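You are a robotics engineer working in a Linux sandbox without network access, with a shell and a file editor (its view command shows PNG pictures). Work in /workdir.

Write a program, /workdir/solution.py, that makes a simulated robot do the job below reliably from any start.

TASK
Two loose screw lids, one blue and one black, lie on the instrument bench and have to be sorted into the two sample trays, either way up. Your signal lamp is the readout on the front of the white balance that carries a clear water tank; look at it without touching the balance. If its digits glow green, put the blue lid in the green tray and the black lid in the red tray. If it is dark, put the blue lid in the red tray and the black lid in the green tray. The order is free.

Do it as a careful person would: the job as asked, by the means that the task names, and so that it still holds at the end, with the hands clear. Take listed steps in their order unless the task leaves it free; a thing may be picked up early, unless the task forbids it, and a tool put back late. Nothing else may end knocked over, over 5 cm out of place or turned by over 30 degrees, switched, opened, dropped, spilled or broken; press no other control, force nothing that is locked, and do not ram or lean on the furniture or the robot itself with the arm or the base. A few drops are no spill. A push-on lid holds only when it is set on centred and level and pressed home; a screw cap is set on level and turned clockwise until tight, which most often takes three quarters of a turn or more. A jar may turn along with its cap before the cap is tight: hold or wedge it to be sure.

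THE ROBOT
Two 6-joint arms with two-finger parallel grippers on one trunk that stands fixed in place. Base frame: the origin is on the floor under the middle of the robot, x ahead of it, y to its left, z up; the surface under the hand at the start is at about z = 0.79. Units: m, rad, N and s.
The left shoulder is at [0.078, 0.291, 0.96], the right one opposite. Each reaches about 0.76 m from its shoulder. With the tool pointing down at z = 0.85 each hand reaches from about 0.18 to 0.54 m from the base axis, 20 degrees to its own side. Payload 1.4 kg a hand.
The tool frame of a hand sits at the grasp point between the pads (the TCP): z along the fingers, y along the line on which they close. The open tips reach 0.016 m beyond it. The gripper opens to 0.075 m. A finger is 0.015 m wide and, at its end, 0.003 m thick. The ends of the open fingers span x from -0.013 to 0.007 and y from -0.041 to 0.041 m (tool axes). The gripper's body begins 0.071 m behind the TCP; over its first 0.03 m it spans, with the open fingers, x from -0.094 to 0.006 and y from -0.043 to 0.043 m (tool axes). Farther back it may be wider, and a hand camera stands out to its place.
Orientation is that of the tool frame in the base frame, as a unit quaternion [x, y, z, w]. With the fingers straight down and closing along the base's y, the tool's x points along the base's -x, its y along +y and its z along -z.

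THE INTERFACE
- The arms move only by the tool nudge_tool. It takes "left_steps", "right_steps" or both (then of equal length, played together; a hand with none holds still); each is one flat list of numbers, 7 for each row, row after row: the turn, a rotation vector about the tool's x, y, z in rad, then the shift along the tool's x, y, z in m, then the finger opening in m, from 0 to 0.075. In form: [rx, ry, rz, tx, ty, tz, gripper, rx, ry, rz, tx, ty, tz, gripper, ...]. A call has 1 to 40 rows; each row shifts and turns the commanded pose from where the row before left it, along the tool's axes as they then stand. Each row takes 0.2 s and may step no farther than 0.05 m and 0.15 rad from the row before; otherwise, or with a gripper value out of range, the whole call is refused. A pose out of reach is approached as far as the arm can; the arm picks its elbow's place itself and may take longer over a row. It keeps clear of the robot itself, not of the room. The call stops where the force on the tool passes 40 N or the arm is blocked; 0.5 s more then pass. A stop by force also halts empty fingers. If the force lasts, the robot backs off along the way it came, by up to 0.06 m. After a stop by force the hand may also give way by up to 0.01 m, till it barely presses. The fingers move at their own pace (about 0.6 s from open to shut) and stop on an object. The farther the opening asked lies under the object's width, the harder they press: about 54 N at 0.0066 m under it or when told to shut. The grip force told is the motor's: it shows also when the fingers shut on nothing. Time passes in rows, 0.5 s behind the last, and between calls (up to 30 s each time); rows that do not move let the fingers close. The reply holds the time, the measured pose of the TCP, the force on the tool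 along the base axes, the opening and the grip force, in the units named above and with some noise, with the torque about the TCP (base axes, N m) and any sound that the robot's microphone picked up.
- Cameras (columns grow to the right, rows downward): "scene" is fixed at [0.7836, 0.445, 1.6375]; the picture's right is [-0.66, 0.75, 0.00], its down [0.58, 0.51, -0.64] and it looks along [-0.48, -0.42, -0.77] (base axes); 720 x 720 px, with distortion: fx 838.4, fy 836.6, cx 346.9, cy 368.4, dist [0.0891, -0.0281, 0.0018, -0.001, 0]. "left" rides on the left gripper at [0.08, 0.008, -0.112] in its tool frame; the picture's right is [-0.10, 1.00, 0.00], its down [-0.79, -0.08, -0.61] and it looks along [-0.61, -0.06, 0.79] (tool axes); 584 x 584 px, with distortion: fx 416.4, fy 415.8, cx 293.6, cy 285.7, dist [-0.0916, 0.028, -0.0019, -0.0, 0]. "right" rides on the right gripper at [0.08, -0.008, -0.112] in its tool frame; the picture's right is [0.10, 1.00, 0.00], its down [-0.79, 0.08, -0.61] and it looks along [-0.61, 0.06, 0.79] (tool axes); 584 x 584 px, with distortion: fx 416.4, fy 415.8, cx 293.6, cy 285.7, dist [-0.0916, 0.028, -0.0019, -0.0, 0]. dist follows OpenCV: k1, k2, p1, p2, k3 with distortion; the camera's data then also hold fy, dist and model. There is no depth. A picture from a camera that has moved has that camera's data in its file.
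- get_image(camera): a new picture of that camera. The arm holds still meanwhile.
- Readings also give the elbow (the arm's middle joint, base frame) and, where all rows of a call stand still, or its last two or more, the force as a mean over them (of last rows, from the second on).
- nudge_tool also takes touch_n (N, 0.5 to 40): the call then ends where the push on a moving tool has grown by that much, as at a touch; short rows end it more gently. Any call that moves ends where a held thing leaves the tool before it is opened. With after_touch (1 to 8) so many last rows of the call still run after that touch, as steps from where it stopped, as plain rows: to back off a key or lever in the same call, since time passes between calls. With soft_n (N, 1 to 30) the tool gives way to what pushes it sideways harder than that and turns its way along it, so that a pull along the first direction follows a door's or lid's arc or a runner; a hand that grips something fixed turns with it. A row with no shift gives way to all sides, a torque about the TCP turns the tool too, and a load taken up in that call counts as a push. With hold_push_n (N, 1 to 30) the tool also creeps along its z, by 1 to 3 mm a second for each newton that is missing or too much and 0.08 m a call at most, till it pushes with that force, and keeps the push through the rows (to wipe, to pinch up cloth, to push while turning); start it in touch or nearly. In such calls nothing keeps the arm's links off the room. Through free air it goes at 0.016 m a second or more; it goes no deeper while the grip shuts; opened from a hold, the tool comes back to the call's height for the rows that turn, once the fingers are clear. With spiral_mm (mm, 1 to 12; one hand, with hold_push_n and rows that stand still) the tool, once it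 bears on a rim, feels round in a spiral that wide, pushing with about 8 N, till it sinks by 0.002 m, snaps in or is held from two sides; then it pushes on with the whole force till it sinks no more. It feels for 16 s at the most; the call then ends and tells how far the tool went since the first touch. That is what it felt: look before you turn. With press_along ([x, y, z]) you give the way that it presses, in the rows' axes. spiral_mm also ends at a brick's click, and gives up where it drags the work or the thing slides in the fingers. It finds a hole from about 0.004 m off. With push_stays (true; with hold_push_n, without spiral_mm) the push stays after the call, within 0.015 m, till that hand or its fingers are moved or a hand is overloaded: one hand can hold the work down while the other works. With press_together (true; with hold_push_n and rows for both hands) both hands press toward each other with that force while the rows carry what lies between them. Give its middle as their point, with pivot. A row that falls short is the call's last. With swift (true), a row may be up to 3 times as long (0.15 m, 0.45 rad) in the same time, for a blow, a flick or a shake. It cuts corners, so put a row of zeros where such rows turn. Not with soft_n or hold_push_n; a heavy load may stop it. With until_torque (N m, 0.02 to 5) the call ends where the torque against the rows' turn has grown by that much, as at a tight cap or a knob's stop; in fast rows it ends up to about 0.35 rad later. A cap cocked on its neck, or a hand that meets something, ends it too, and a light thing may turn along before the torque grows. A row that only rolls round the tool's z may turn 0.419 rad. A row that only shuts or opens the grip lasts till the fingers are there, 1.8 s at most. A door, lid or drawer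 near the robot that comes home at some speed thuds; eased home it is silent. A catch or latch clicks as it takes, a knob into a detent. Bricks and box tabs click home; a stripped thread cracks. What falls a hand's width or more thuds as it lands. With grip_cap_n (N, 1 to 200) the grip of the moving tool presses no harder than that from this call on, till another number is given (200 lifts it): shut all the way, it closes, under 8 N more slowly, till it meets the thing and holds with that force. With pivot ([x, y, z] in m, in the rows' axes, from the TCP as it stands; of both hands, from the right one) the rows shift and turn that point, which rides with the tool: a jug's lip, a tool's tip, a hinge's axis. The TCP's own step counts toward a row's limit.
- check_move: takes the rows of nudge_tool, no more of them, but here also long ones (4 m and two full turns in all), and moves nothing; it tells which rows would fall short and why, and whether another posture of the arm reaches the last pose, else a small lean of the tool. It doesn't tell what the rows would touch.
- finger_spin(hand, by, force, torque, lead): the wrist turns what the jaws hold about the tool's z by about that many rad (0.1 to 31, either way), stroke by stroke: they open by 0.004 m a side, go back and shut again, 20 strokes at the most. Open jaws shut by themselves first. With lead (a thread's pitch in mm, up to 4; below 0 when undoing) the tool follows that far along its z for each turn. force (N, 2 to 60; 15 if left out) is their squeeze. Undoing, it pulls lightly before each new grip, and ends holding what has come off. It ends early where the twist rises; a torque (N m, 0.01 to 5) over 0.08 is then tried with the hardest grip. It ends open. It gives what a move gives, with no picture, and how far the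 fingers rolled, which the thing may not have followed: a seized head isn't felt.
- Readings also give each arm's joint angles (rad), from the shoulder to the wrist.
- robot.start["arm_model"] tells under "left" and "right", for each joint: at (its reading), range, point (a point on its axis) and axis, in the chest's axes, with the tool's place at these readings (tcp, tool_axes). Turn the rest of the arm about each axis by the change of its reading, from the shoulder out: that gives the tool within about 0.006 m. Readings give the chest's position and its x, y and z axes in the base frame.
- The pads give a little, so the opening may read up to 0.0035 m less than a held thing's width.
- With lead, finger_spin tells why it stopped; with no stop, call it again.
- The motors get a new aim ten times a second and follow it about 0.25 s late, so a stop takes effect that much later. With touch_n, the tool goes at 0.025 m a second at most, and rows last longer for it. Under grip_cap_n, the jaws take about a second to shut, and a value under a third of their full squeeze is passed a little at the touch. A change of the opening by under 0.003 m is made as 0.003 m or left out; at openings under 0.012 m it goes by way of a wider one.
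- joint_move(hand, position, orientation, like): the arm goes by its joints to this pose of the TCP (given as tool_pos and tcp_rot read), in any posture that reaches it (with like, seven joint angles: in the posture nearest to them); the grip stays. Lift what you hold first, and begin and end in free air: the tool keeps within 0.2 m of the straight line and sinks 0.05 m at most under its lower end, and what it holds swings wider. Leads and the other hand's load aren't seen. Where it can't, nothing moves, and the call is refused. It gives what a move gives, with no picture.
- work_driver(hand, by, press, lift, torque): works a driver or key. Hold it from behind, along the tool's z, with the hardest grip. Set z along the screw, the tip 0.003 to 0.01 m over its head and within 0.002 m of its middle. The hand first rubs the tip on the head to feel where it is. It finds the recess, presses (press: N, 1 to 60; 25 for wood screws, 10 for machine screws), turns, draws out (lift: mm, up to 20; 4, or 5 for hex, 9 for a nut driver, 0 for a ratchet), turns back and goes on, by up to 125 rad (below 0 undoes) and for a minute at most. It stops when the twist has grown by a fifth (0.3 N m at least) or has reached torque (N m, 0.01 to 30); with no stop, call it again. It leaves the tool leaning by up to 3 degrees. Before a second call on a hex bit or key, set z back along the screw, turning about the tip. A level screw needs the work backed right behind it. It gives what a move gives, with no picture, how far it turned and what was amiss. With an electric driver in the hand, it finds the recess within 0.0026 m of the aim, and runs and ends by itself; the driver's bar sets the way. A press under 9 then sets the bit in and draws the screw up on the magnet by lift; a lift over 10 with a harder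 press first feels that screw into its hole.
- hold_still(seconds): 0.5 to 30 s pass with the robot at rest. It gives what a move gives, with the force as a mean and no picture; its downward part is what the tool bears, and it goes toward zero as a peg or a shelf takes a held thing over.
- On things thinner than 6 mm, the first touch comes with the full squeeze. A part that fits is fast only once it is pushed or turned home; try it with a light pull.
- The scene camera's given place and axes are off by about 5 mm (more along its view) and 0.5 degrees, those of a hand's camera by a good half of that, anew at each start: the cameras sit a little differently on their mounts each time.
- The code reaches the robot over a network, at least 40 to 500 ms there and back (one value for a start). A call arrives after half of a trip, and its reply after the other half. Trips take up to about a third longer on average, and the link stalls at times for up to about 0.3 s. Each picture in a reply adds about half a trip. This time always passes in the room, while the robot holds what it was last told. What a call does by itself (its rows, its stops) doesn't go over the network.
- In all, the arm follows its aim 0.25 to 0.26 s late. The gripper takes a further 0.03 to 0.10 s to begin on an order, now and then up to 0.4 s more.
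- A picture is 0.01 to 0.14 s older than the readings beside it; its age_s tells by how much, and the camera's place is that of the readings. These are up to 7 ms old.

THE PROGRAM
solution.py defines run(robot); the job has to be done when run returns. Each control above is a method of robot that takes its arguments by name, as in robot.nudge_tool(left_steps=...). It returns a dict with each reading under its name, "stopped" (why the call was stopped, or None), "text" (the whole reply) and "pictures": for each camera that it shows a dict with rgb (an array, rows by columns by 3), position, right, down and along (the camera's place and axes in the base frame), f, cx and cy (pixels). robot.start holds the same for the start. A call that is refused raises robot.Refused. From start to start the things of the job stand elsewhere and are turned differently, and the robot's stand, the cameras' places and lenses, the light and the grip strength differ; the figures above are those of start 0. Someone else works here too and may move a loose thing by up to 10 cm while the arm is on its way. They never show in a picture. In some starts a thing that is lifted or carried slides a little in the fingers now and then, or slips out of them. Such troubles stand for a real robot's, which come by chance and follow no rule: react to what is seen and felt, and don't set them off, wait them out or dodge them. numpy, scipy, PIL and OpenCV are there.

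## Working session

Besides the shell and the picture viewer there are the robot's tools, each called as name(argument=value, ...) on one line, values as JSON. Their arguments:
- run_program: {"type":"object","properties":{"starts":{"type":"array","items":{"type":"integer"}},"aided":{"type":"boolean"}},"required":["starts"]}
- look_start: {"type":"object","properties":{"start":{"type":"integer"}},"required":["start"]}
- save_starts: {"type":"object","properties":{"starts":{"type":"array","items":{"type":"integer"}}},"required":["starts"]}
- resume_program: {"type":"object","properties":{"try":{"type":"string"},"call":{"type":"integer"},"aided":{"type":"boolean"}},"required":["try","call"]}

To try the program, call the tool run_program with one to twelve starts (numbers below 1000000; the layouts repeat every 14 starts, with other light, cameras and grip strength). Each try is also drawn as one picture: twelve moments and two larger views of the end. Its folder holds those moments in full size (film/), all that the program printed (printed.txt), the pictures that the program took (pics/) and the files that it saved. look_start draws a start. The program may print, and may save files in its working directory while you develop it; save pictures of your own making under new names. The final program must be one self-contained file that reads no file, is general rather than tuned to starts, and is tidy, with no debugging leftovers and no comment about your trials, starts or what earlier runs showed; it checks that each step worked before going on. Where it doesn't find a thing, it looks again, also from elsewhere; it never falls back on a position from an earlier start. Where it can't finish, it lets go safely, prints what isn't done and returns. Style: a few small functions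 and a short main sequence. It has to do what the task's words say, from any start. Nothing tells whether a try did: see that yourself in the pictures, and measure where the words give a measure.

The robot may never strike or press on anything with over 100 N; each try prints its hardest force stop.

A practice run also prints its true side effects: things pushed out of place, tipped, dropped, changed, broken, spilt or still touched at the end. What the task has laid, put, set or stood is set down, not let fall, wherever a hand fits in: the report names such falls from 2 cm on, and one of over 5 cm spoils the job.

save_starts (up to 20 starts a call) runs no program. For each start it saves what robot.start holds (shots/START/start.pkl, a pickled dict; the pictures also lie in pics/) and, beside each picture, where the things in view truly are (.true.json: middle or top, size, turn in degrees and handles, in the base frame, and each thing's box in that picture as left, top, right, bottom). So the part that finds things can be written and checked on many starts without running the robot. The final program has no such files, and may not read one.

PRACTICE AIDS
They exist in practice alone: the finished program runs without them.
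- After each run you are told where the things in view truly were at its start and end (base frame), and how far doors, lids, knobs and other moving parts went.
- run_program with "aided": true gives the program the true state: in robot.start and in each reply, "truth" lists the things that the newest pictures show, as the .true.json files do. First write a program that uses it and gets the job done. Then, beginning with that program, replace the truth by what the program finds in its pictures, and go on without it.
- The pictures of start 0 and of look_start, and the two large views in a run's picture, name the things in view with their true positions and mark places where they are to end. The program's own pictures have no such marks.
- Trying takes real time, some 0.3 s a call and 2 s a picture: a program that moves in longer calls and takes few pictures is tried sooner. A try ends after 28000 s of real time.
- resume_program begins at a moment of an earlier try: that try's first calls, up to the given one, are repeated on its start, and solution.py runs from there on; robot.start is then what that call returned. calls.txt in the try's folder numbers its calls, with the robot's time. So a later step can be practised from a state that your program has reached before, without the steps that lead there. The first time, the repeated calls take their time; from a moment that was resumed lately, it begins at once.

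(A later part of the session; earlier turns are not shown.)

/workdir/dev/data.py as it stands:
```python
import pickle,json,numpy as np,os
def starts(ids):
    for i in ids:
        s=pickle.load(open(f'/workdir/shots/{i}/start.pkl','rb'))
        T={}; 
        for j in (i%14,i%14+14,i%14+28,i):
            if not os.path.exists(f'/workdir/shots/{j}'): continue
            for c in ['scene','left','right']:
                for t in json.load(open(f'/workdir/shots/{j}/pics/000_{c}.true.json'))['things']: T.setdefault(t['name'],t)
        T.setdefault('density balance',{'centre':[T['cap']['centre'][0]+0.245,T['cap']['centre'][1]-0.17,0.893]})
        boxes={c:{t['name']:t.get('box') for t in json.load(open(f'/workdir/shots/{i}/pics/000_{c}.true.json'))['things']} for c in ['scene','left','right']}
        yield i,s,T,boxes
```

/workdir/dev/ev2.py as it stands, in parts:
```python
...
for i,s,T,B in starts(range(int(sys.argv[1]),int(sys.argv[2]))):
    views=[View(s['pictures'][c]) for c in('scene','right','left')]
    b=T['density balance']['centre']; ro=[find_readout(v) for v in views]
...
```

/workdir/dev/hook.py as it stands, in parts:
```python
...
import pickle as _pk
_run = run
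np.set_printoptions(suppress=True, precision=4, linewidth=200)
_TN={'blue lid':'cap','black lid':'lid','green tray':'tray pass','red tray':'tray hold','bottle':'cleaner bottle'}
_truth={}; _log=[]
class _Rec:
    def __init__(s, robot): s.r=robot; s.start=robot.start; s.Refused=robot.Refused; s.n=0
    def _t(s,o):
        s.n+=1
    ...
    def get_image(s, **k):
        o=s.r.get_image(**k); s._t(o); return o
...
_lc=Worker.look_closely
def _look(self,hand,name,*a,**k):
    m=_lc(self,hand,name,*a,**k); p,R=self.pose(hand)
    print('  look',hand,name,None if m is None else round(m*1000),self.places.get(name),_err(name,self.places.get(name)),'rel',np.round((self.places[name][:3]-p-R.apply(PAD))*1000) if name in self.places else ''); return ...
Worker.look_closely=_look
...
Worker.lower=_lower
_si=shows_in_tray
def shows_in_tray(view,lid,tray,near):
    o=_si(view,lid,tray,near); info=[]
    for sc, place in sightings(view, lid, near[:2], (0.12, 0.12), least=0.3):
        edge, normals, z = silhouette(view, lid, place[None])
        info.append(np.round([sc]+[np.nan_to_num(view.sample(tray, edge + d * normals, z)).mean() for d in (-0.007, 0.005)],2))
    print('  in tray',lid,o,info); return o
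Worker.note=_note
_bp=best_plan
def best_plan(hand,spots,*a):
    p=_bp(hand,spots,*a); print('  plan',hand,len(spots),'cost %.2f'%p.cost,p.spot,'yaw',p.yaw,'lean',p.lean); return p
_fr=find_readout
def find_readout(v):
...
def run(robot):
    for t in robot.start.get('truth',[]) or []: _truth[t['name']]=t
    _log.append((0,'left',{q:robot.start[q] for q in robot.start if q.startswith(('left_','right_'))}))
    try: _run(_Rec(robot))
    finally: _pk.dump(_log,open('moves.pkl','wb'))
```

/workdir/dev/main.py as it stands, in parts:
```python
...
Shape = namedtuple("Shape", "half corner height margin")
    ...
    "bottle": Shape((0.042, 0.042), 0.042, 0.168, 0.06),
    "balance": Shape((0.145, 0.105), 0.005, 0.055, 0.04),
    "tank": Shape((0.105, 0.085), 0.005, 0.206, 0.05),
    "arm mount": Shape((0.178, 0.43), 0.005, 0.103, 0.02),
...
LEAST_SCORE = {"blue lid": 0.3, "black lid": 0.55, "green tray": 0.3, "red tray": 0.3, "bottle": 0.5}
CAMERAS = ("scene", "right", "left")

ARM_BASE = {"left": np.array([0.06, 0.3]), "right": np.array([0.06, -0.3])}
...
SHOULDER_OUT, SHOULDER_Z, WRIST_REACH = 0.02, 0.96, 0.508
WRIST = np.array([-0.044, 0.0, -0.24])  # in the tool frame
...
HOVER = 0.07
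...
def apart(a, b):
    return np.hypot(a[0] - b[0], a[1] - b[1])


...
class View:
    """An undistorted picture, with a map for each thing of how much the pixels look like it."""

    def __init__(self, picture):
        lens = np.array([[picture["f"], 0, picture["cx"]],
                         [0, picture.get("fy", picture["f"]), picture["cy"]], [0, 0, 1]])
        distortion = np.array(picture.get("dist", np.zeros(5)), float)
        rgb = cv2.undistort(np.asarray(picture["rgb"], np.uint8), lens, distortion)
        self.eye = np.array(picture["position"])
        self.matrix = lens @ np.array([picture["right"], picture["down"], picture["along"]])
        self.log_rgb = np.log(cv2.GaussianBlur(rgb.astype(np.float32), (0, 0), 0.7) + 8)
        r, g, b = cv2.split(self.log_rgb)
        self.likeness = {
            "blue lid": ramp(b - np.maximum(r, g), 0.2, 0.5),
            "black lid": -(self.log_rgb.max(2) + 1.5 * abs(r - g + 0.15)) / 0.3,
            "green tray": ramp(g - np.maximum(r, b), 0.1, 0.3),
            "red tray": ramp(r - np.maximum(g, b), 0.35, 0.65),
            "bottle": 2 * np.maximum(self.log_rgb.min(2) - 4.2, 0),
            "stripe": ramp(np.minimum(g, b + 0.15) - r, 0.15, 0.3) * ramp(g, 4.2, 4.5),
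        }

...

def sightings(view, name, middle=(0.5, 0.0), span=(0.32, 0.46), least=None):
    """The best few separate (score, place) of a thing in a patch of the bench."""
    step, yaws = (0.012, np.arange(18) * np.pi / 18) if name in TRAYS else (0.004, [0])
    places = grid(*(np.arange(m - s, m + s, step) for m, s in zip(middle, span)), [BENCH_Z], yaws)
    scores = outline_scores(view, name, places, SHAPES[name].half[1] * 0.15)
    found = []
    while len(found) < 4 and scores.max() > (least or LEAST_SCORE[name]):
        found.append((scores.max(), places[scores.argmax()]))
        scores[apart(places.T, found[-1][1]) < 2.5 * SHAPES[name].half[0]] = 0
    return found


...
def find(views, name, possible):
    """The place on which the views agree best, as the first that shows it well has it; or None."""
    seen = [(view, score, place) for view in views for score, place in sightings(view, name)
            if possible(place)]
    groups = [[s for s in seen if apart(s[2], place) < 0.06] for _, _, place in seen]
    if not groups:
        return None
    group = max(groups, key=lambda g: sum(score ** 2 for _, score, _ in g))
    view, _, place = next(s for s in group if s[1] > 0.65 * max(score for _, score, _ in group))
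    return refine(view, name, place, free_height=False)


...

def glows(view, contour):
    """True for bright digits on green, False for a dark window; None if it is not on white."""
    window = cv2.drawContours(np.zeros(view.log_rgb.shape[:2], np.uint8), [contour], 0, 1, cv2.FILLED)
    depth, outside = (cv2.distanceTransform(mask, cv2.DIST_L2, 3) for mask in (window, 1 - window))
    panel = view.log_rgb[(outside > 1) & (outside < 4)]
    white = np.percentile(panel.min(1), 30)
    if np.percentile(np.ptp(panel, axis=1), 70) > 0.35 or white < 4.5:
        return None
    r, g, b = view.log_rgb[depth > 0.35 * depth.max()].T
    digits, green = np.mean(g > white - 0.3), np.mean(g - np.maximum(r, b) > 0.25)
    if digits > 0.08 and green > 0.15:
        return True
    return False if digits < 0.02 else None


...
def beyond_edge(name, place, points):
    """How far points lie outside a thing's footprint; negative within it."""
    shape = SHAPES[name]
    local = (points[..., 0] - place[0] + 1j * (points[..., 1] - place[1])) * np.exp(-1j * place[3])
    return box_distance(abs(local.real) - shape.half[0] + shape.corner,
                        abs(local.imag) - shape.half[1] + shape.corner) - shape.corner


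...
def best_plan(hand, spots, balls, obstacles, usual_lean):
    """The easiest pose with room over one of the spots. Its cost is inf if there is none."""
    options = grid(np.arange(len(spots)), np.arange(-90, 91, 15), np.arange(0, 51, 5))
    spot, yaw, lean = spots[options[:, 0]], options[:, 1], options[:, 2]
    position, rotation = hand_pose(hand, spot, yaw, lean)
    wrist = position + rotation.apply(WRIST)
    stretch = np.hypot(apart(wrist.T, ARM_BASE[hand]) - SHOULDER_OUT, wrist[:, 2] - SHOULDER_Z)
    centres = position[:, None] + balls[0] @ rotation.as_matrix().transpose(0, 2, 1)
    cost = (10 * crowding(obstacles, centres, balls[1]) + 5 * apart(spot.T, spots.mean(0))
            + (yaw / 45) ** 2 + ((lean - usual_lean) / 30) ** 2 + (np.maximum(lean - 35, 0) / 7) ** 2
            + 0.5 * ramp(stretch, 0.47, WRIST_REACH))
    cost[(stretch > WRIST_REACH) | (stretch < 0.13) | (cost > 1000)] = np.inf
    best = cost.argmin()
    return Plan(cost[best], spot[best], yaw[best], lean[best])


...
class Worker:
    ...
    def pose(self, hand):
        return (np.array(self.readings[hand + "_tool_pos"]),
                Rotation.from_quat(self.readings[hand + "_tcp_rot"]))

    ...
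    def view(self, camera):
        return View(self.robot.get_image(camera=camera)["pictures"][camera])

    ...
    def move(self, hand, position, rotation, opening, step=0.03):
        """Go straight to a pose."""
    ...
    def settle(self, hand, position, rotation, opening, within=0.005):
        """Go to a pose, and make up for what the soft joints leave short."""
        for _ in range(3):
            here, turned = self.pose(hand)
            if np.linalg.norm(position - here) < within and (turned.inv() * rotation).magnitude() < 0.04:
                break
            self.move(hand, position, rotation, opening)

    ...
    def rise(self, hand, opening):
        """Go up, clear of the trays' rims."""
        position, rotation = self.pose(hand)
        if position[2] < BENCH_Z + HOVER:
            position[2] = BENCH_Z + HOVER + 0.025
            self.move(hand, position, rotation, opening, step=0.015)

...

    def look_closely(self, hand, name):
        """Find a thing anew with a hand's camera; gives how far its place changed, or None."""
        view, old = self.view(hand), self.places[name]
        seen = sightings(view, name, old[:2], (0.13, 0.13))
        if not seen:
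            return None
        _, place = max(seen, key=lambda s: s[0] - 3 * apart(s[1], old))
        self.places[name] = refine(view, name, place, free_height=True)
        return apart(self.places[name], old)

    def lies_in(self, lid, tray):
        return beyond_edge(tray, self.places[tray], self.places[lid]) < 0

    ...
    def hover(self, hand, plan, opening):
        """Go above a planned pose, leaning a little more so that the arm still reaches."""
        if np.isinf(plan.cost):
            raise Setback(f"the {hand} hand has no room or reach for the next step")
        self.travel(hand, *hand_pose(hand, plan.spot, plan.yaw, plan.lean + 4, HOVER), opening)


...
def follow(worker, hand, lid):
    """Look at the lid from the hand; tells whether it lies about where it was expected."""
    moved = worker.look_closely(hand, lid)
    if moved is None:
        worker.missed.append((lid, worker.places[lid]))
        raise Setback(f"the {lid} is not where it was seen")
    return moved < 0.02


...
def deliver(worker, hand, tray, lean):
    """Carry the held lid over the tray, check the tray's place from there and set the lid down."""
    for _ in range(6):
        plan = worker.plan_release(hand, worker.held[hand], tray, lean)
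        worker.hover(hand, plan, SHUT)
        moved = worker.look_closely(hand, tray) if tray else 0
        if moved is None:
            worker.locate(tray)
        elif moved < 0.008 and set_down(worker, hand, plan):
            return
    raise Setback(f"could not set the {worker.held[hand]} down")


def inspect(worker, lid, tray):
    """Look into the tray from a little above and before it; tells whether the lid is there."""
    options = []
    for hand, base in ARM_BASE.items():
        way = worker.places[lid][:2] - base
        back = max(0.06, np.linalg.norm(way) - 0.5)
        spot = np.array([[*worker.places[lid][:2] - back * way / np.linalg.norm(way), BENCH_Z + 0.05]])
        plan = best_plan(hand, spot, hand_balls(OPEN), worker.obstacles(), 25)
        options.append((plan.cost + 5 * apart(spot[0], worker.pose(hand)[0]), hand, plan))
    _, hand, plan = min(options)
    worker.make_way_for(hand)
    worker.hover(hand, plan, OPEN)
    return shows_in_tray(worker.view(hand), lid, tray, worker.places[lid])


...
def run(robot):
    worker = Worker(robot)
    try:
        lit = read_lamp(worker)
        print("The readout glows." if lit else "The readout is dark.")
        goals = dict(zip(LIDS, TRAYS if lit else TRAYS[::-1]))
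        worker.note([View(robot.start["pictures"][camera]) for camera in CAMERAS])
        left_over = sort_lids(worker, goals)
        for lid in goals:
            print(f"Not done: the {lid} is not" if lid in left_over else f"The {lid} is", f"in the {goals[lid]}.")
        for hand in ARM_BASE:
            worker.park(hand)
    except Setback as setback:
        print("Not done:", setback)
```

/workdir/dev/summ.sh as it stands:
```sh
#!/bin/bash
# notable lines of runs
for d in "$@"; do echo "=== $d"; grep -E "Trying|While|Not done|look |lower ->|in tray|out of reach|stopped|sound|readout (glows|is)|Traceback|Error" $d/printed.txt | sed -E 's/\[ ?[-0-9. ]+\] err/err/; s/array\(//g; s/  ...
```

View /tmp/a.png

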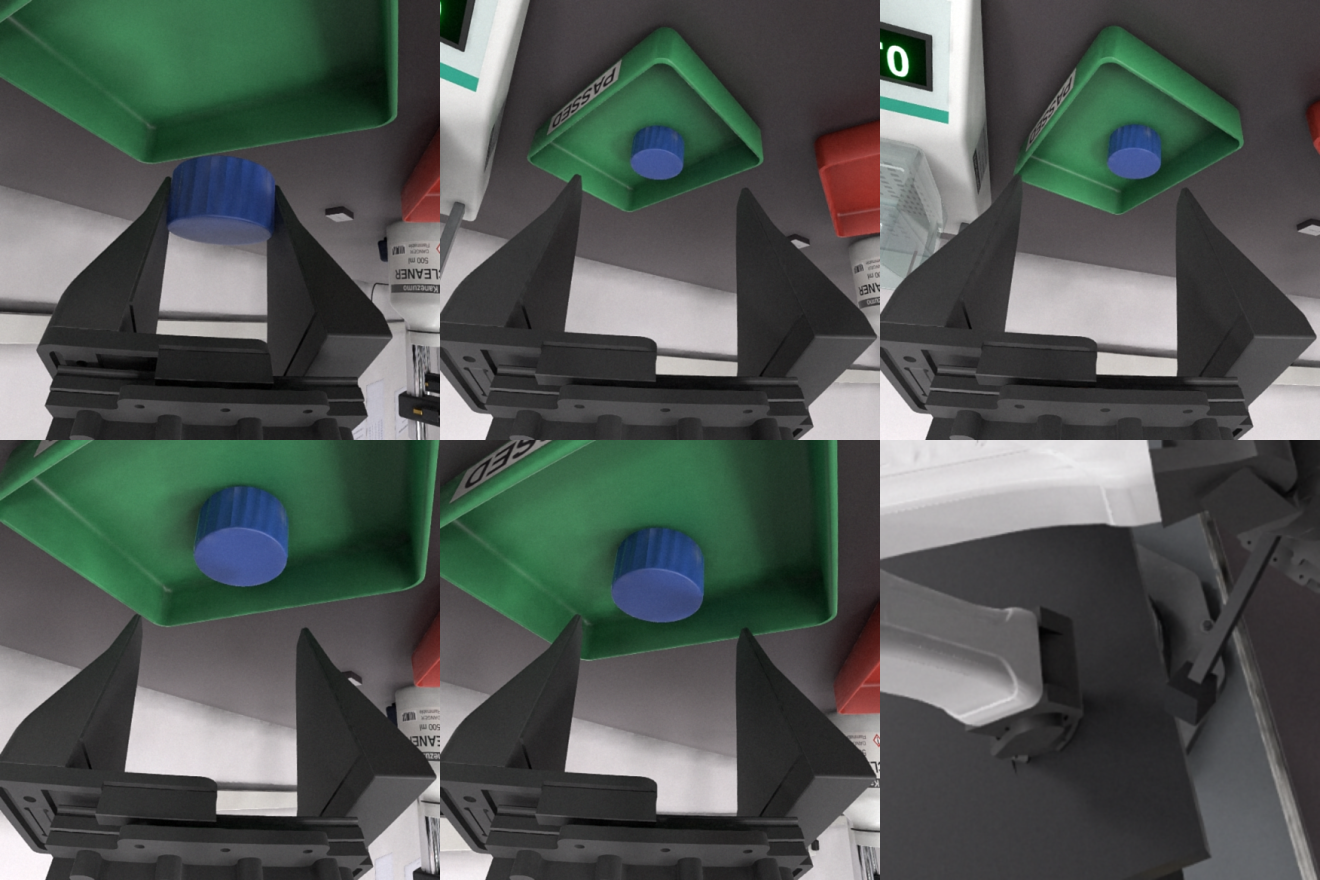

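```bash
cd /workdir; python - <<'E'
s=open('dev/main.py').read()
def rep(a,b):
    global s
    assert s.count(a)==1,(s.count(a),a); s=s.replace(a,b)
a=s.index('def shows_in_tray('); b=s.index('def glows(')
s=s[:a]+s[b:]
rep('''def sightings(view, name, middle=(0.5, 0.0), span=(0.32, 0.46), least=None):''','''def sightings(view, name, middle=(0.5, 0.0), span=(0.32, 0.46)):''')
rep("(least or LEAST_SCORE[name])","LEAST_SCORE[name]")
rep('''CAMERAS = ("scene", "right", "left")
''','''CAMERAS = {"scene": 0.01, "right": 0.07, "left": 0.07}  # how far each may be turned from its reading
''')
rep('''    def __init__(self, picture):
        lens''','''    def __init__(self, reply, camera):
        picture = reply["pictures"][camera]
        lens''')
rep('''        self.eye = np.array(picture["position"])
''','''        self.eye, self.aim_error = np.array(picture["position"]), CAMERAS[camera]
''')
rep('''as the first that shows it well has it; or None."""''','''as the truest that shows it well has it; or None."""''')
rep('''    view, _, place = next(s for s in group if s[1] > 0.65 * max(score for _, score, _ in group))
''','''    good = [s for s in group if s[1] > 0.65 * max(score for _, score, _ in group)]
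    view, _, place = min(good, key=lambda s: s[0].aim_error * np.linalg.norm(s[2][:3] - s[0].eye))
''')
rep('''View(self.robot.get_image(camera=camera)["pictures"][camera])''','''View(self.robot.get_image(camera=camera), camera)''')
rep('''View(robot.start["pictures"][camera])''','''View(robot.start, camera)''')
rep('''def best_plan(hand,''','''def arm_stretch(hand, position, rotation):
    """The distance from the shoulder to the wrist."""
    wrist = position + rotation.apply(WRIST)
    return np.hypot(apart(wrist.T, ARM_BASE[hand]) - SHOULDER_OUT, wrist[..., 2] - SHOULDER_Z)


def within_reach(hand, position, rotation):
    """The pose, with the fingers leant outward by as much as the arm needs to reach it with ease."""
    way = position[:2] - ARM_BASE[hand]
    axis = np.array([way[1], -way[0], 0]) / np.linalg.norm(way)
    for angle in np.radians(np.arange(21)):
        leant = Rotation.from_rotvec(angle * axis) * rotation
        if arm_stretch(hand, position, leant) < WRIST_REACH - 0.008:
            break
    return position, leant


def best_plan(hand,''')
rep('''    wrist = position + rotation.apply(WRIST)
    stretch = np.hypot(apart(wrist.T, ARM_BASE[hand]) - SHOULDER_OUT, wrist[:, 2] - SHOULDER_Z)
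''','''    stretch = arm_stretch(hand, position, rotation)
''')
rep('''        """Go to a pose, and make up for what the soft joints leave short."""
''','''        """Go to a pose in free air, and make up for what the soft joints leave short."""
        position, rotation = within_reach(hand, position, rotation)
''')
rep('''            self.move(hand, position, rotation, opening, step=0.015)''','''            self.move(hand, *within_reach(hand, position, rotation), opening, step=0.015)''')
rep('''        """Go above a planned pose, leaning a little more so that the arm still reaches."""
''','''        """Go above a planned pose."""
''')
rep("plan.lean + 4, HOVER","plan.lean, HOVER")
rep('''    def look_closely(self, hand, name):
        """Find a thing anew with a hand's camera; gives how far its place changed, or None."""
        view, old = self.view(hand), self.places[name]
''','''    def look_closely(self, view, name):
        """Find a thing anew in a view from near by; gives how far its place changed, or None."""
        old = self.places[name]
''')
rep("moved = worker.look_closely(hand, lid)","moved = worker.look_closely(worker.view(hand), lid)")
rep("worker.look_closely(hand, tray) if tray","worker.look_closely(worker.view(hand), tray) if tray")
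rep('''    return shows_in_tray(worker.view(hand), lid, tray, worker.places[lid])
''','''    view = worker.view(hand)
    return None not in [worker.look_closely(view, name) for name in (lid, tray)] and worker.lies_in(lid, tray)
''')
rep('''"balance": Shape((0.145, 0.105), 0.005, 0.055, 0.04)''','''"balance": Shape((0.145, 0.105), 0.005, 0.055, 0.055)''')
rep('''"tank": Shape((0.105, 0.085), 0.005, 0.206, 0.05)''','''"tank": Shape((0.105, 0.085), 0.005, 0.206, 0.06)''')
open('dev/main.py','w').write(s)

h=open('dev/hook.py').read()
a=h.index('_si=shows_in_tray'); b=h.index('Worker.note=_note')
h=h[:a]+h[b:]
h=h.replace('''def _look(self,hand,name,*a,**k):
    m=_lc(self,hand,name,*a,**k); p,R=self.pose(hand)
''','''def _look(self,view,name,*a,**k):
    hand=min(ARM_BASE,key=lambda h:np.linalg.norm(self.pose(h)[0]-view.eye))
    m=_lc(self,view,name,*a,**k); p,R=self.pose(hand)
''')
h=h.replace('''_fr=find_readout''','''_in=inspect
def inspect(w,lid,tray):
    o=_in(w,lid,tray); print('  in tray',lid,o,'edge %.0f'%(1000*beyond_edge(tray,w.places[tray],w.places[lid])),'dz %.0f'%(1000*(w.places[lid][2]-w.places[tray][2]))); return o
_fr=find_readout''')
# keep the reply short: details go to a file, only the program's own words are printed
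h=h.replace("_run = run\n","_run = run\nimport builtins as _b\n_lines=[]\ndef print(*a,**k):\n    t=' '.join(str(x) for x in a); _lines.append(t)\n    if not t.startswith('  '): _b.print(t)\n")
h=h.replace("finally: _pk.dump(_log,open('moves.pkl','wb'))","finally: _pk.dump(_log,open('moves.pkl','wb')); open('log.txt','w').write('\\n'.join(_lines)+'\\n')")
open('dev/hook.py','w').write(h)
E
sed -i 's/printed.txt/log.txt/' dev/summ.sh; sed -i "s/View(s\['pictures'\]\[c\])/View(s,c)/" dev/ev2.py
cat dev/main.py dev/hook.py > solution.py; python -c "import solution" && echo ok
```

```text
ok
```

run_program(starts=[7,9,10,12,13], aided=true)

```text
start 7: the program ran to its end; ended at 98 s after 77 calls; force stops 0; side effects: none; picture: runs/008_start7/film.png
truly, at the start (base frame, m): cap middle [0.4, -0.12, 0.803], turned -90.0 degrees; tray pass top [0.608, -0.078, 0.794], turned -16.0 degrees; lid middle [0.39, 0.01, 0.798], turned -90.0 degrees; tray hold top [0.5, 0.156, 0.794], turned -116.0 degrees; sample tray middle [0.5, 0.156, 0.807], turned -116.0 degrees; density balance enter button middle [0.536, -0.368, 0.839], slid to -0.0 (shut 0.0, open 0.003); density balance zero button middle [0.536, -0.338, 0.839], slid to -0.0 (shut 0.0, open 0.003); density balance power button middle [0.536, -0.312, 0.839], slid to -0.0 (shut 0.0, open 0.003); fifth instrument bench drawer middle [0.421, 0.095, 0.619], slid to 0.0 (shut 0.0, open 0.36); cleaner bottle middle [0.61, 0.352, 0.874], turned -8.0 degrees; hard rubber durometer power button middle [0.55, 0.432, 0.837], slid to -0.0 (shut 0.0, open 0.003); sample tray middle [0.608, -0.078, 0.807], turned -16.0 degrees; sixth instrument bench drawer middle [0.421, -0.315, 0.619], slid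 to 0.0 (shut 0.0, open 0.36); hard rubber durometer lever middle [0.586, 0.43, 1.097], turned to 0.5 degrees (shut 0.0, open 70.0); gauge block middle [0.68, 0.24, 0.795], turned -90.0 degrees; water tank middle [0.66, -0.29, 0.897], turned -90.0 degrees
truly, at the end (base frame, m): cap middle [0.607, -0.059, 0.807], turned -97.0 degrees; tray pass top [0.61, -0.075, 0.794], turned -17.0 degrees; lid middle [0.503, 0.161, 0.802], turned -66.0 degrees; tray hold top [0.505, 0.162, 0.794], turned -116.0 degrees; density balance power button middle [0.536, -0.312, 0.839], slid to -0.0 (shut 0.0, open 0.003); density balance zero button middle [0.536, -0.338, 0.839], slid to -0.0 (shut 0.0, open 0.003); density balance enter button middle [0.536, -0.368, 0.839], slid to -0.0 (shut 0.0, open 0.003); sample tray middle [0.505, 0.162, 0.807], turned -116.0 degrees; hard rubber durometer lever middle [0.586, 0.43, 1.097], turned to 0.5 degrees (shut 0.0, open 70.0); hard rubber durometer power button middle [0.55, 0.432, 0.837], slid to -0.0 (shut 0.0, open 0.003); hard rubber durometer head middle [0.565, 0.49, 1.13], slid to 0.0003 (shut 0.0, open 0.036); cleaner bottle middle [0.61, 0.352, 0.874], turned -8.0 degrees; water tank middle [0.66, -0.29, 0.897], turned -90.0 degrees; hard rubber durometer middle [0.6, 0.49, 0.955], turned -90.0 degrees; hard rubber durometer zero button middle [0.55, 0.548, 0.838], slid to -0.0 (shut 0.0, open 0.003); density balance middle [0.645, -0.29, 0.893], turned -90.0 degrees
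truly, parts that move: density balance enter button slides from 0 (shut) to 3 (open) mm: -0 at the start, -0 to -0 on the way, -0 at the end; density balance zero button slides from 0 (shut) to 3 (open) mm: -0 at the start, -0 to -0 on the way, -0 at the end; density balance power button slides from 0 (shut) to 3 (open) mm: -0 at the start, -0 to -0 on the way, -0 at the end; fifth instrument bench drawer slides from 0 (shut) to 360 (open) mm: 0 at the start, 0 to 0 on the way, 0 at the end; hard rubber durometer power button slides from 0 (shut) to 3 (open) mm: -0 at the start, -0 to -0 on the way, -0 at the end; sixth instrument bench drawer slides from 0 (shut) to 360 (open) mm: 0 at the start, 0 to 0 on the way, 0 at the end; hard rubber durometer lever turns from 0 (shut) to 70 (open) degrees: 0.5 at the start, 0.5 to 0.5 on the way, 0.5 at the end; hard rubber durometer head slides from 0 (shut) to 36 (open) mm: 0.3 at the start, 0.3 to 0.3 on the way, 0.3 at the end
The readout glows.
The blue lid is in the green tray.
The black lid is in the red tray.

start 9: the program ran to its end; ended at 133 s after 97 calls; force stops 0; side effects: none; picture: runs/008_start9/film.png
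truly, at the start (base frame, m): cap middle [0.4, -0.17, 0.803], turned -90.0 degrees; tray pass top [0.636, -0.078, 0.794], turned -12.0 degrees; lid middle [0.39, -0.04, 0.798], turned -90.0 degrees; tray hold top [0.373, 0.102, 0.794], turned 69.0 degrees; sample tray middle [0.373, 0.102, 0.807], turned 69.0 degrees; cleaner bottle middle [0.589, 0.183, 0.874], turned 29.0 degrees; density balance zero button middle [0.536, -0.388, 0.839], slid to -0.0 (shut 0.0, open 0.003); hard rubber durometer power button middle [0.55, 0.382, 0.837], slid to -0.0 (shut 0.0, open 0.003); fifth instrument bench drawer middle [0.421, 0.045, 0.619], slid to 0.0 (shut 0.0, open 0.36); density balance enter button middle [0.536, -0.418, 0.839], slid to -0.0 (shut 0.0, open 0.003); hard rubber durometer lever middle [0.586, 0.38, 1.097], turned to 0.5 degrees (shut 0.0, open 70.0); gauge block middle [0.68, 0.19, 0.795], turned -90.0 degrees; sample tray middle [0.636, -0.078, 0.807], turned -12.0 degrees; water tank middle [0.66, -0.34, 0.897], turned -90.0 degrees; hard rubber durometer head middle [0.565, 0.44, 1.13], slid to 0.0003 (shut 0.0, open 0.036); density balance middle [0.645, -0.34, 0.893], turned -90.0 degrees
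truly, at the end (base frame, m): cap middle [0.63, -0.046, 0.807], turned -73.0 degrees; tray pass top [0.634, -0.073, 0.794], turned -12.0 degrees; lid middle [0.37, 0.097, 0.802], turned -45.0 degrees; tray hold top [0.371, 0.096, 0.794], turned 69.0 degrees; density balance power button middle [0.536, -0.362, 0.839], slid to -0.0 (shut 0.0, open 0.003); sample tray middle [0.371, 0.096, 0.807], turned 69.0 degrees; hard rubber durometer lever middle [0.586, 0.38, 1.097], turned to 0.5 degrees (shut 0.0, open 70.0); density balance zero button middle [0.536, -0.388, 0.839], slid to -0.0 (shut 0.0, open 0.003); density balance enter button middle [0.536, -0.418, 0.839], slid to -0.0 (shut 0.0, open 0.003); hard rubber durometer head middle [0.565, 0.44, 1.13], slid to 0.0003 (shut 0.0, open 0.036); hard rubber durometer power button middle [0.55, 0.382, 0.837], slid to -0.0 (shut 0.0, open 0.003); cleaner bottle middle [0.589, 0.183, 0.874], turned 29.0 degrees; hard rubber durometer middle [0.6, 0.44, 0.955], turned -90.0 degrees; water tank middle [0.66, -0.34, 0.897], turned -90.0 degrees; density balance middle [0.645, -0.34, 0.893], turned -90.0 degrees; sixth instrument bench drawer middle [0.421, -0.365, 0.619], slid to 0.0 (shut 0.0, open 0.36)
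truly, parts that move: density balance zero button slides from 0 (shut) to 3 (open) mm: -0 at the start, -0 to -0 on the way, -0 at the end; hard rubber durometer power button slides from 0 (shut) to 3 (open) mm: -0 at the start, -0 to -0 on the way, -0 at the end; fifth instrument bench drawer slides from 0 (shut) to 360 (open) mm: 0 at the start, 0 to 0 on the way, 0 at the end; density balance enter button slides from 0 (shut) to 3 (open) mm: -0 at the start, -0 to -0 on the way, -0 at the end; hard rubber durometer lever turns from 0 (shut) to 70 (open) degrees: 0.5 at the start, 0.5 to 0.5 on the way, 0.5 at the end; hard rubber durometer head slides from 0 (shut) to 36 (open) mm: 0.3 at the start, 0.3 to 0.3 on the way, 0.3 at the end; sixth instrument bench drawer slides from 0 (shut) to 360 (open) mm: 0 at the start, 0 to 0 on the way, 0 at the end; density balance power button slides from 0 (shut) to 3 (open) mm: -0 at the start, -0 to -0 on the way, -0 at the end
The readout glows.
The blue lid is in the green tray.
The black lid is in the red tray.

start 10: the program ran to its end; ended at 425 s after 235 calls; force stops 1, the hardest at 40 N; side effects: none; picture: runs/008_start10/film.png
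truly, at the start (base frame, m): cap middle [0.4, -0.17, 0.803], turned -90.0 degrees; tray pass top [0.585, -0.085, 0.794], turned -115.0 degrees; lid middle [0.39, -0.04, 0.798], turned -90.0 degrees; tray hold top [0.37, 0.152, 0.794], turned 43.0 degrees; sample tray middle [0.37, 0.152, 0.807], turned 43.0 degrees; density balance power button middle [0.536, -0.362, 0.839], slid to -0.0 (shut 0.0, open 0.003); density balance zero button middle [0.536, -0.388, 0.839], slid to -0.0 (shut 0.0, open 0.003); hard rubber durometer power button middle [0.55, 0.382, 0.837], slid to -0.0 (shut 0.0, open 0.003); density balance enter button middle [0.536, -0.418, 0.839], slid to -0.0 (shut 0.0, open 0.003); sample tray middle [0.585, -0.085, 0.807], turned -115.0 degrees; fifth instrument bench drawer middle [0.421, 0.045, 0.619], slid to 0.0 (shut 0.0, open 0.36); gauge block middle [0.68, 0.19, 0.795], turned -90.0 degrees; cleaner bottle middle [0.684, 0.281, 0.874], turned 22.0 degrees; water tank middle [0.66, -0.34, 0.897], turned -90.0 degrees; hard rubber durometer middle [0.6, 0.44, 0.955], turned -90.0 degrees; density balance middle [0.645, -0.34, 0.893], turned -90.0 degrees
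truly, at the end (base frame, m): cap middle [0.377, -0.049, 0.813], turned -60.0 degrees; tray pass top [0.585, -0.085, 0.794], turned -115.0 degrees; lid middle [0.361, -0.064, 0.798], turned -74.0 degrees; tray hold top [0.37, 0.152, 0.794], turned 43.0 degrees; sample tray middle [0.37, 0.152, 0.807], turned 43.0 degrees; density balance power button middle [0.536, -0.362, 0.839], slid to -0.0 (shut 0.0, open 0.003); density balance zero button middle [0.536, -0.388, 0.839], slid to -0.0 (shut 0.0, open 0.003); hard rubber durometer lever middle [0.586, 0.38, 1.097], turned to 0.5 degrees (shut 0.0, open 70.0); density balance enter button middle [0.536, -0.418, 0.839], slid to -0.0 (shut 0.0, open 0.003); hard rubber durometer head middle [0.565, 0.44, 1.13], slid to 0.0003 (shut 0.0, open 0.036); hard rubber durometer power button middle [0.55, 0.382, 0.837], slid to -0.0 (shut 0.0, open 0.003); hard rubber durometer middle [0.6, 0.44, 0.955], turned -90.0 degrees; water tank middle [0.664, -0.34, 0.897], turned -92.0 degrees; density balance middle [0.645, -0.34, 0.893], turned -90.0 degrees; sixth instrument bench drawer middle [0.421, -0.365, 0.619], slid to 0.0 (shut 0.0, open 0.36); sample tray middle [0.585, -0.085, 0.807], turned -115.0 degrees
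truly, parts that move: density balance power button slides from 0 (shut) to 3 (open) mm: -0 at the start, -0 to -0 on the way, -0 at the end; density balance zero button slides from 0 (shut) to 3 (open) mm: -0 at the start, -0 to -0 on the way, -0 at the end; hard rubber durometer power button slides from 0 (shut) to 3 (open) mm: -0 at the start, -0 to -0 on the way, -0 at the end; density balance enter button slides from 0 (shut) to 3 (open) mm: -0 at the start, -0 to -0 on the way, -0 at the end; fifth instrument bench drawer slides from 0 (shut) to 360 (open) mm: 0 at the start, 0 to 0 on the way, 0 at the end; sixth instrument bench drawer slides from 0 (shut) to 360 (open) mm: 0 at the start, 0 to 0 on the way, 0 at the end; hard rubber durometer lever turns from 0 (shut) to 70 (open) degrees: 0.5 at the start, 0.5 to 0.5 on the way, 0.5 at the end; hard rubber durometer head slides from 0 (shut) to 36 (open) mm: 0.3 at the start, 0.3 to 0.3 on the way, 0.3 at the end
The readout glows.
Trying again: could not set the blue lid down
Trying again: the black lid is not where it was seen
Trying again: could not get the fingers round the blue lid
Trying again: the black lid is not where it was seen
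Trying again: could not get the fingers round the blue lid
Trying again: the black lid is not where it was seen
Trying again: could not get the fingers round the blue lid
Trying again: the left hand has no room or reach for the next step
Trying again: could not get the fingers round the blue lid
Trying again: the black lid is not where it was seen
Trying again: could not get the fingers round the blue lid
Trying again: the right arm was stopped on its way
Not done: the blue lid is not in the green tray.
Not done: the black lid is not in the red tray.

start 12: the program ran to its end; ended at 89 s after 73 calls; force stops 0; side effects: none; picture: runs/008_start12/film.png
truly, at the start (base frame, m): cap middle [0.35, -0.12, 0.803], turned -90.0 degrees; tray pass top [0.57, 0.003, 0.794], turned 169.0 degrees; lid middle [0.34, 0.01, 0.798], turned -90.0 degrees; tray hold top [0.409, 0.216, 0.794], turned -38.0 degrees; sample tray middle [0.409, 0.216, 0.807], turned -38.0 degrees; sample tray middle [0.57, 0.003, 0.807], turned 169.0 degrees; fifth instrument bench drawer middle [0.371, 0.095, 0.619], slid to 0.0 (shut 0.0, open 0.36); density balance power button middle [0.486, -0.312, 0.839], slid to -0.0 (shut 0.0, open 0.003); cleaner bottle middle [0.605, 0.334, 0.874], turned -114.0 degrees; hard rubber durometer lever middle [0.536, 0.43, 1.097], turned to 0.5 degrees (shut 0.0, open 70.0); gauge block middle [0.63, 0.24, 0.795], turned -90.0 degrees; density balance zero button middle [0.486, -0.338, 0.839], slid to -0.0 (shut 0.0, open 0.003); density balance enter button middle [0.486, -0.368, 0.839], slid to -0.0 (shut 0.0, open 0.003); water tank middle [0.61, -0.29, 0.897], turned -90.0 degrees; hard rubber durometer middle [0.55,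 0.49, 0.955], turned -90.0 degrees
truly, at the end (base frame, m): cap middle [0.571, 0.007, 0.807], turned -82.0 degrees; tray pass top [0.571, 0.002, 0.794], turned 169.0 degrees; lid middle [0.412, 0.209, 0.802], turned -41.0 degrees; tray hold top [0.409, 0.214, 0.794], turned -38.0 degrees; sample tray middle [0.409, 0.214, 0.807], turned -38.0 degrees; density balance power button middle [0.486, -0.312, 0.839], slid to -0.0 (shut 0.0, open 0.003); density balance zero button middle [0.486, -0.338, 0.839], slid to -0.0 (shut 0.0, open 0.003); density balance enter button middle [0.486, -0.368, 0.839], slid to -0.0 (shut 0.0, open 0.003); hard rubber durometer lever middle [0.536, 0.43, 1.097], turned to 0.5 degrees (shut 0.0, open 70.0); hard rubber durometer power button middle [0.5, 0.432, 0.837], slid to -0.0 (shut 0.0, open 0.003); hard rubber durometer head middle [0.515, 0.49, 1.13], slid to 0.0003 (shut 0.0, open 0.036); water tank middle [0.61, -0.29, 0.897], turned -90.0 degrees; cleaner bottle middle [0.605, 0.334, 0.874], turned -114.0 degrees; hard rubber durometer middle [0.55, 0.49, 0.955], turned -90.0 degrees; density balance middle [0.595, -0.29, 0.893], turned -90.0 degrees; gauge block middle [0.63, 0.24, 0.795], turned -90.0 degrees
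truly, parts that move: fifth instrument bench drawer slides from 0 (shut) to 360 (open) mm: 0 at the start, 0 to 0 on the way, 0 at the end; density balance power button slides from 0 (shut) to 3 (open) mm: -0 at the start, -0 to -0 on the way, -0 at the end; hard rubber durometer lever turns from 0 (shut) to 70 (open) degrees: 0.5 at the start, 0.5 to 0.5 on the way, 0.5 at the end; density balance zero button slides from 0 (shut) to 3 (open) mm: -0 at the start, -0 to -0 on the way, -0 at the end; density balance enter button slides from 0 (shut) to 3 (open) mm: -0 at the start, -0 to -0 on the way, -0 at the end; sixth instrument bench drawer slides from 0 (shut) to 360 (open) mm: 0 at the start, 0 to 0 on the way, 0 at the end; hard rubber durometer power button slides from 0 (shut) to 3 (open) mm: -0 at the start, -0 to -0 on the way, -0 at the end; hard rubber durometer head slides from 0 (shut) to 36 (open) mm: 0.3 at the start, 0.3 to 0.3 on the way, 0.3 at the end
The readout glows.
The blue lid is in the green tray.
The black lid is in the red tray.

start 13: the program ran to its end; ended at 93 s after 77 calls; force stops 0; side effects: none; picture: runs/008_start13/film.png
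truly, at the start (base frame, m): cap middle [0.45, -0.12, 0.803], turned -90.0 degrees; tray pass top [0.667, -0.035, 0.794], turned 174.0 degrees; lid middle [0.44, 0.01, 0.798], turned -90.0 degrees; tray hold top [0.394, 0.159, 0.794], turned 56.0 degrees; sample tray middle [0.394, 0.159, 0.807], turned 56.0 degrees; density balance enter button middle [0.586, -0.368, 0.839], slid to -0.0 (shut 0.0, open 0.003); density balance zero button middle [0.586, -0.338, 0.839], slid to -0.0 (shut 0.0, open 0.003); density balance power button middle [0.586, -0.312, 0.839], slid to -0.0 (shut 0.0, open 0.003); cleaner bottle middle [0.583, 0.328, 0.874], turned -9.0 degrees; sixth instrument bench drawer middle [0.471, -0.315, 0.619], slid to 0.0 (shut 0.0, open 0.36)
truly, at the end (base frame, m): cap middle [0.638, -0.026, 0.807], turned -103.0 degrees; tray pass top [0.668, -0.035, 0.794], turned 174.0 degrees; lid middle [0.382, 0.151, 0.802], turned -77.0 degrees; tray hold top [0.392, 0.152, 0.794], turned 56.0 degrees; sample tray middle [0.392, 0.152, 0.807], turned 56.0 degrees; cleaner bottle middle [0.583, 0.328, 0.874], turned -9.0 degrees; density balance power button middle [0.586, -0.312, 0.839], slid to -0.0 (shut 0.0, open 0.003); density balance zero button middle [0.586, -0.338, 0.839], slid to -0.0 (shut 0.0, open 0.003); density balance enter button middle [0.586, -0.368, 0.839], slid to -0.0 (shut 0.0, open 0.003); hard rubber durometer power button middle [0.6, 0.432, 0.837], slid to -0.0 (shut 0.0, open 0.003); hard rubber durometer head middle [0.615, 0.49, 1.13], slid to 0.0003 (shut 0.0, open 0.036); sixth instrument bench drawer middle [0.471, -0.315, 0.619], slid to 0.0 (shut 0.0, open 0.36); hard rubber durometer middle [0.65, 0.49, 0.955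], turned -90.0 degrees; water tank middle [0.71, -0.29, 0.897], turned -90.0 degrees
truly, parts that move: density balance enter button slides from 0 (shut) to 3 (open) mm: -0 at the start, -0 to -0 on the way, -0 at the end; density balance zero button slides from 0 (shut) to 3 (open) mm: -0 at the start, -0 to -0 on the way, -0 at the end; density balance power button slides from 0 (shut) to 3 (open) mm: -0 at the start, -0 to -0 on the way, -0 at the end; sixth instrument bench drawer slides from 0 (shut) to 360 (open) mm: 0 at the start, 0 to 0 on the way, 0 at the end; hard rubber durometer power button slides from 0 (shut) to 3 (open) mm: -0 at the start, -0 to -0 on the way, -0 at the end; hard rubber durometer head slides from 0 (shut) to 36 (open) mm: 0.3 at the start, 0.3 to 0.3 on the way, 0.3 at the end; fifth instrument bench drawer slides from 0 (shut) to 360 (open) mm: 0 at the start, 0 to 0 on the way, 0 at the end; hard rubber durometer lever turns from 0 (shut) to 70 (open) degrees: 0.5 at the start, 0.5 to 0.5 on the way, 0.5 at the end
The readout glows.
The blue lid is in the green tray.
The black lid is in the red tray.
```

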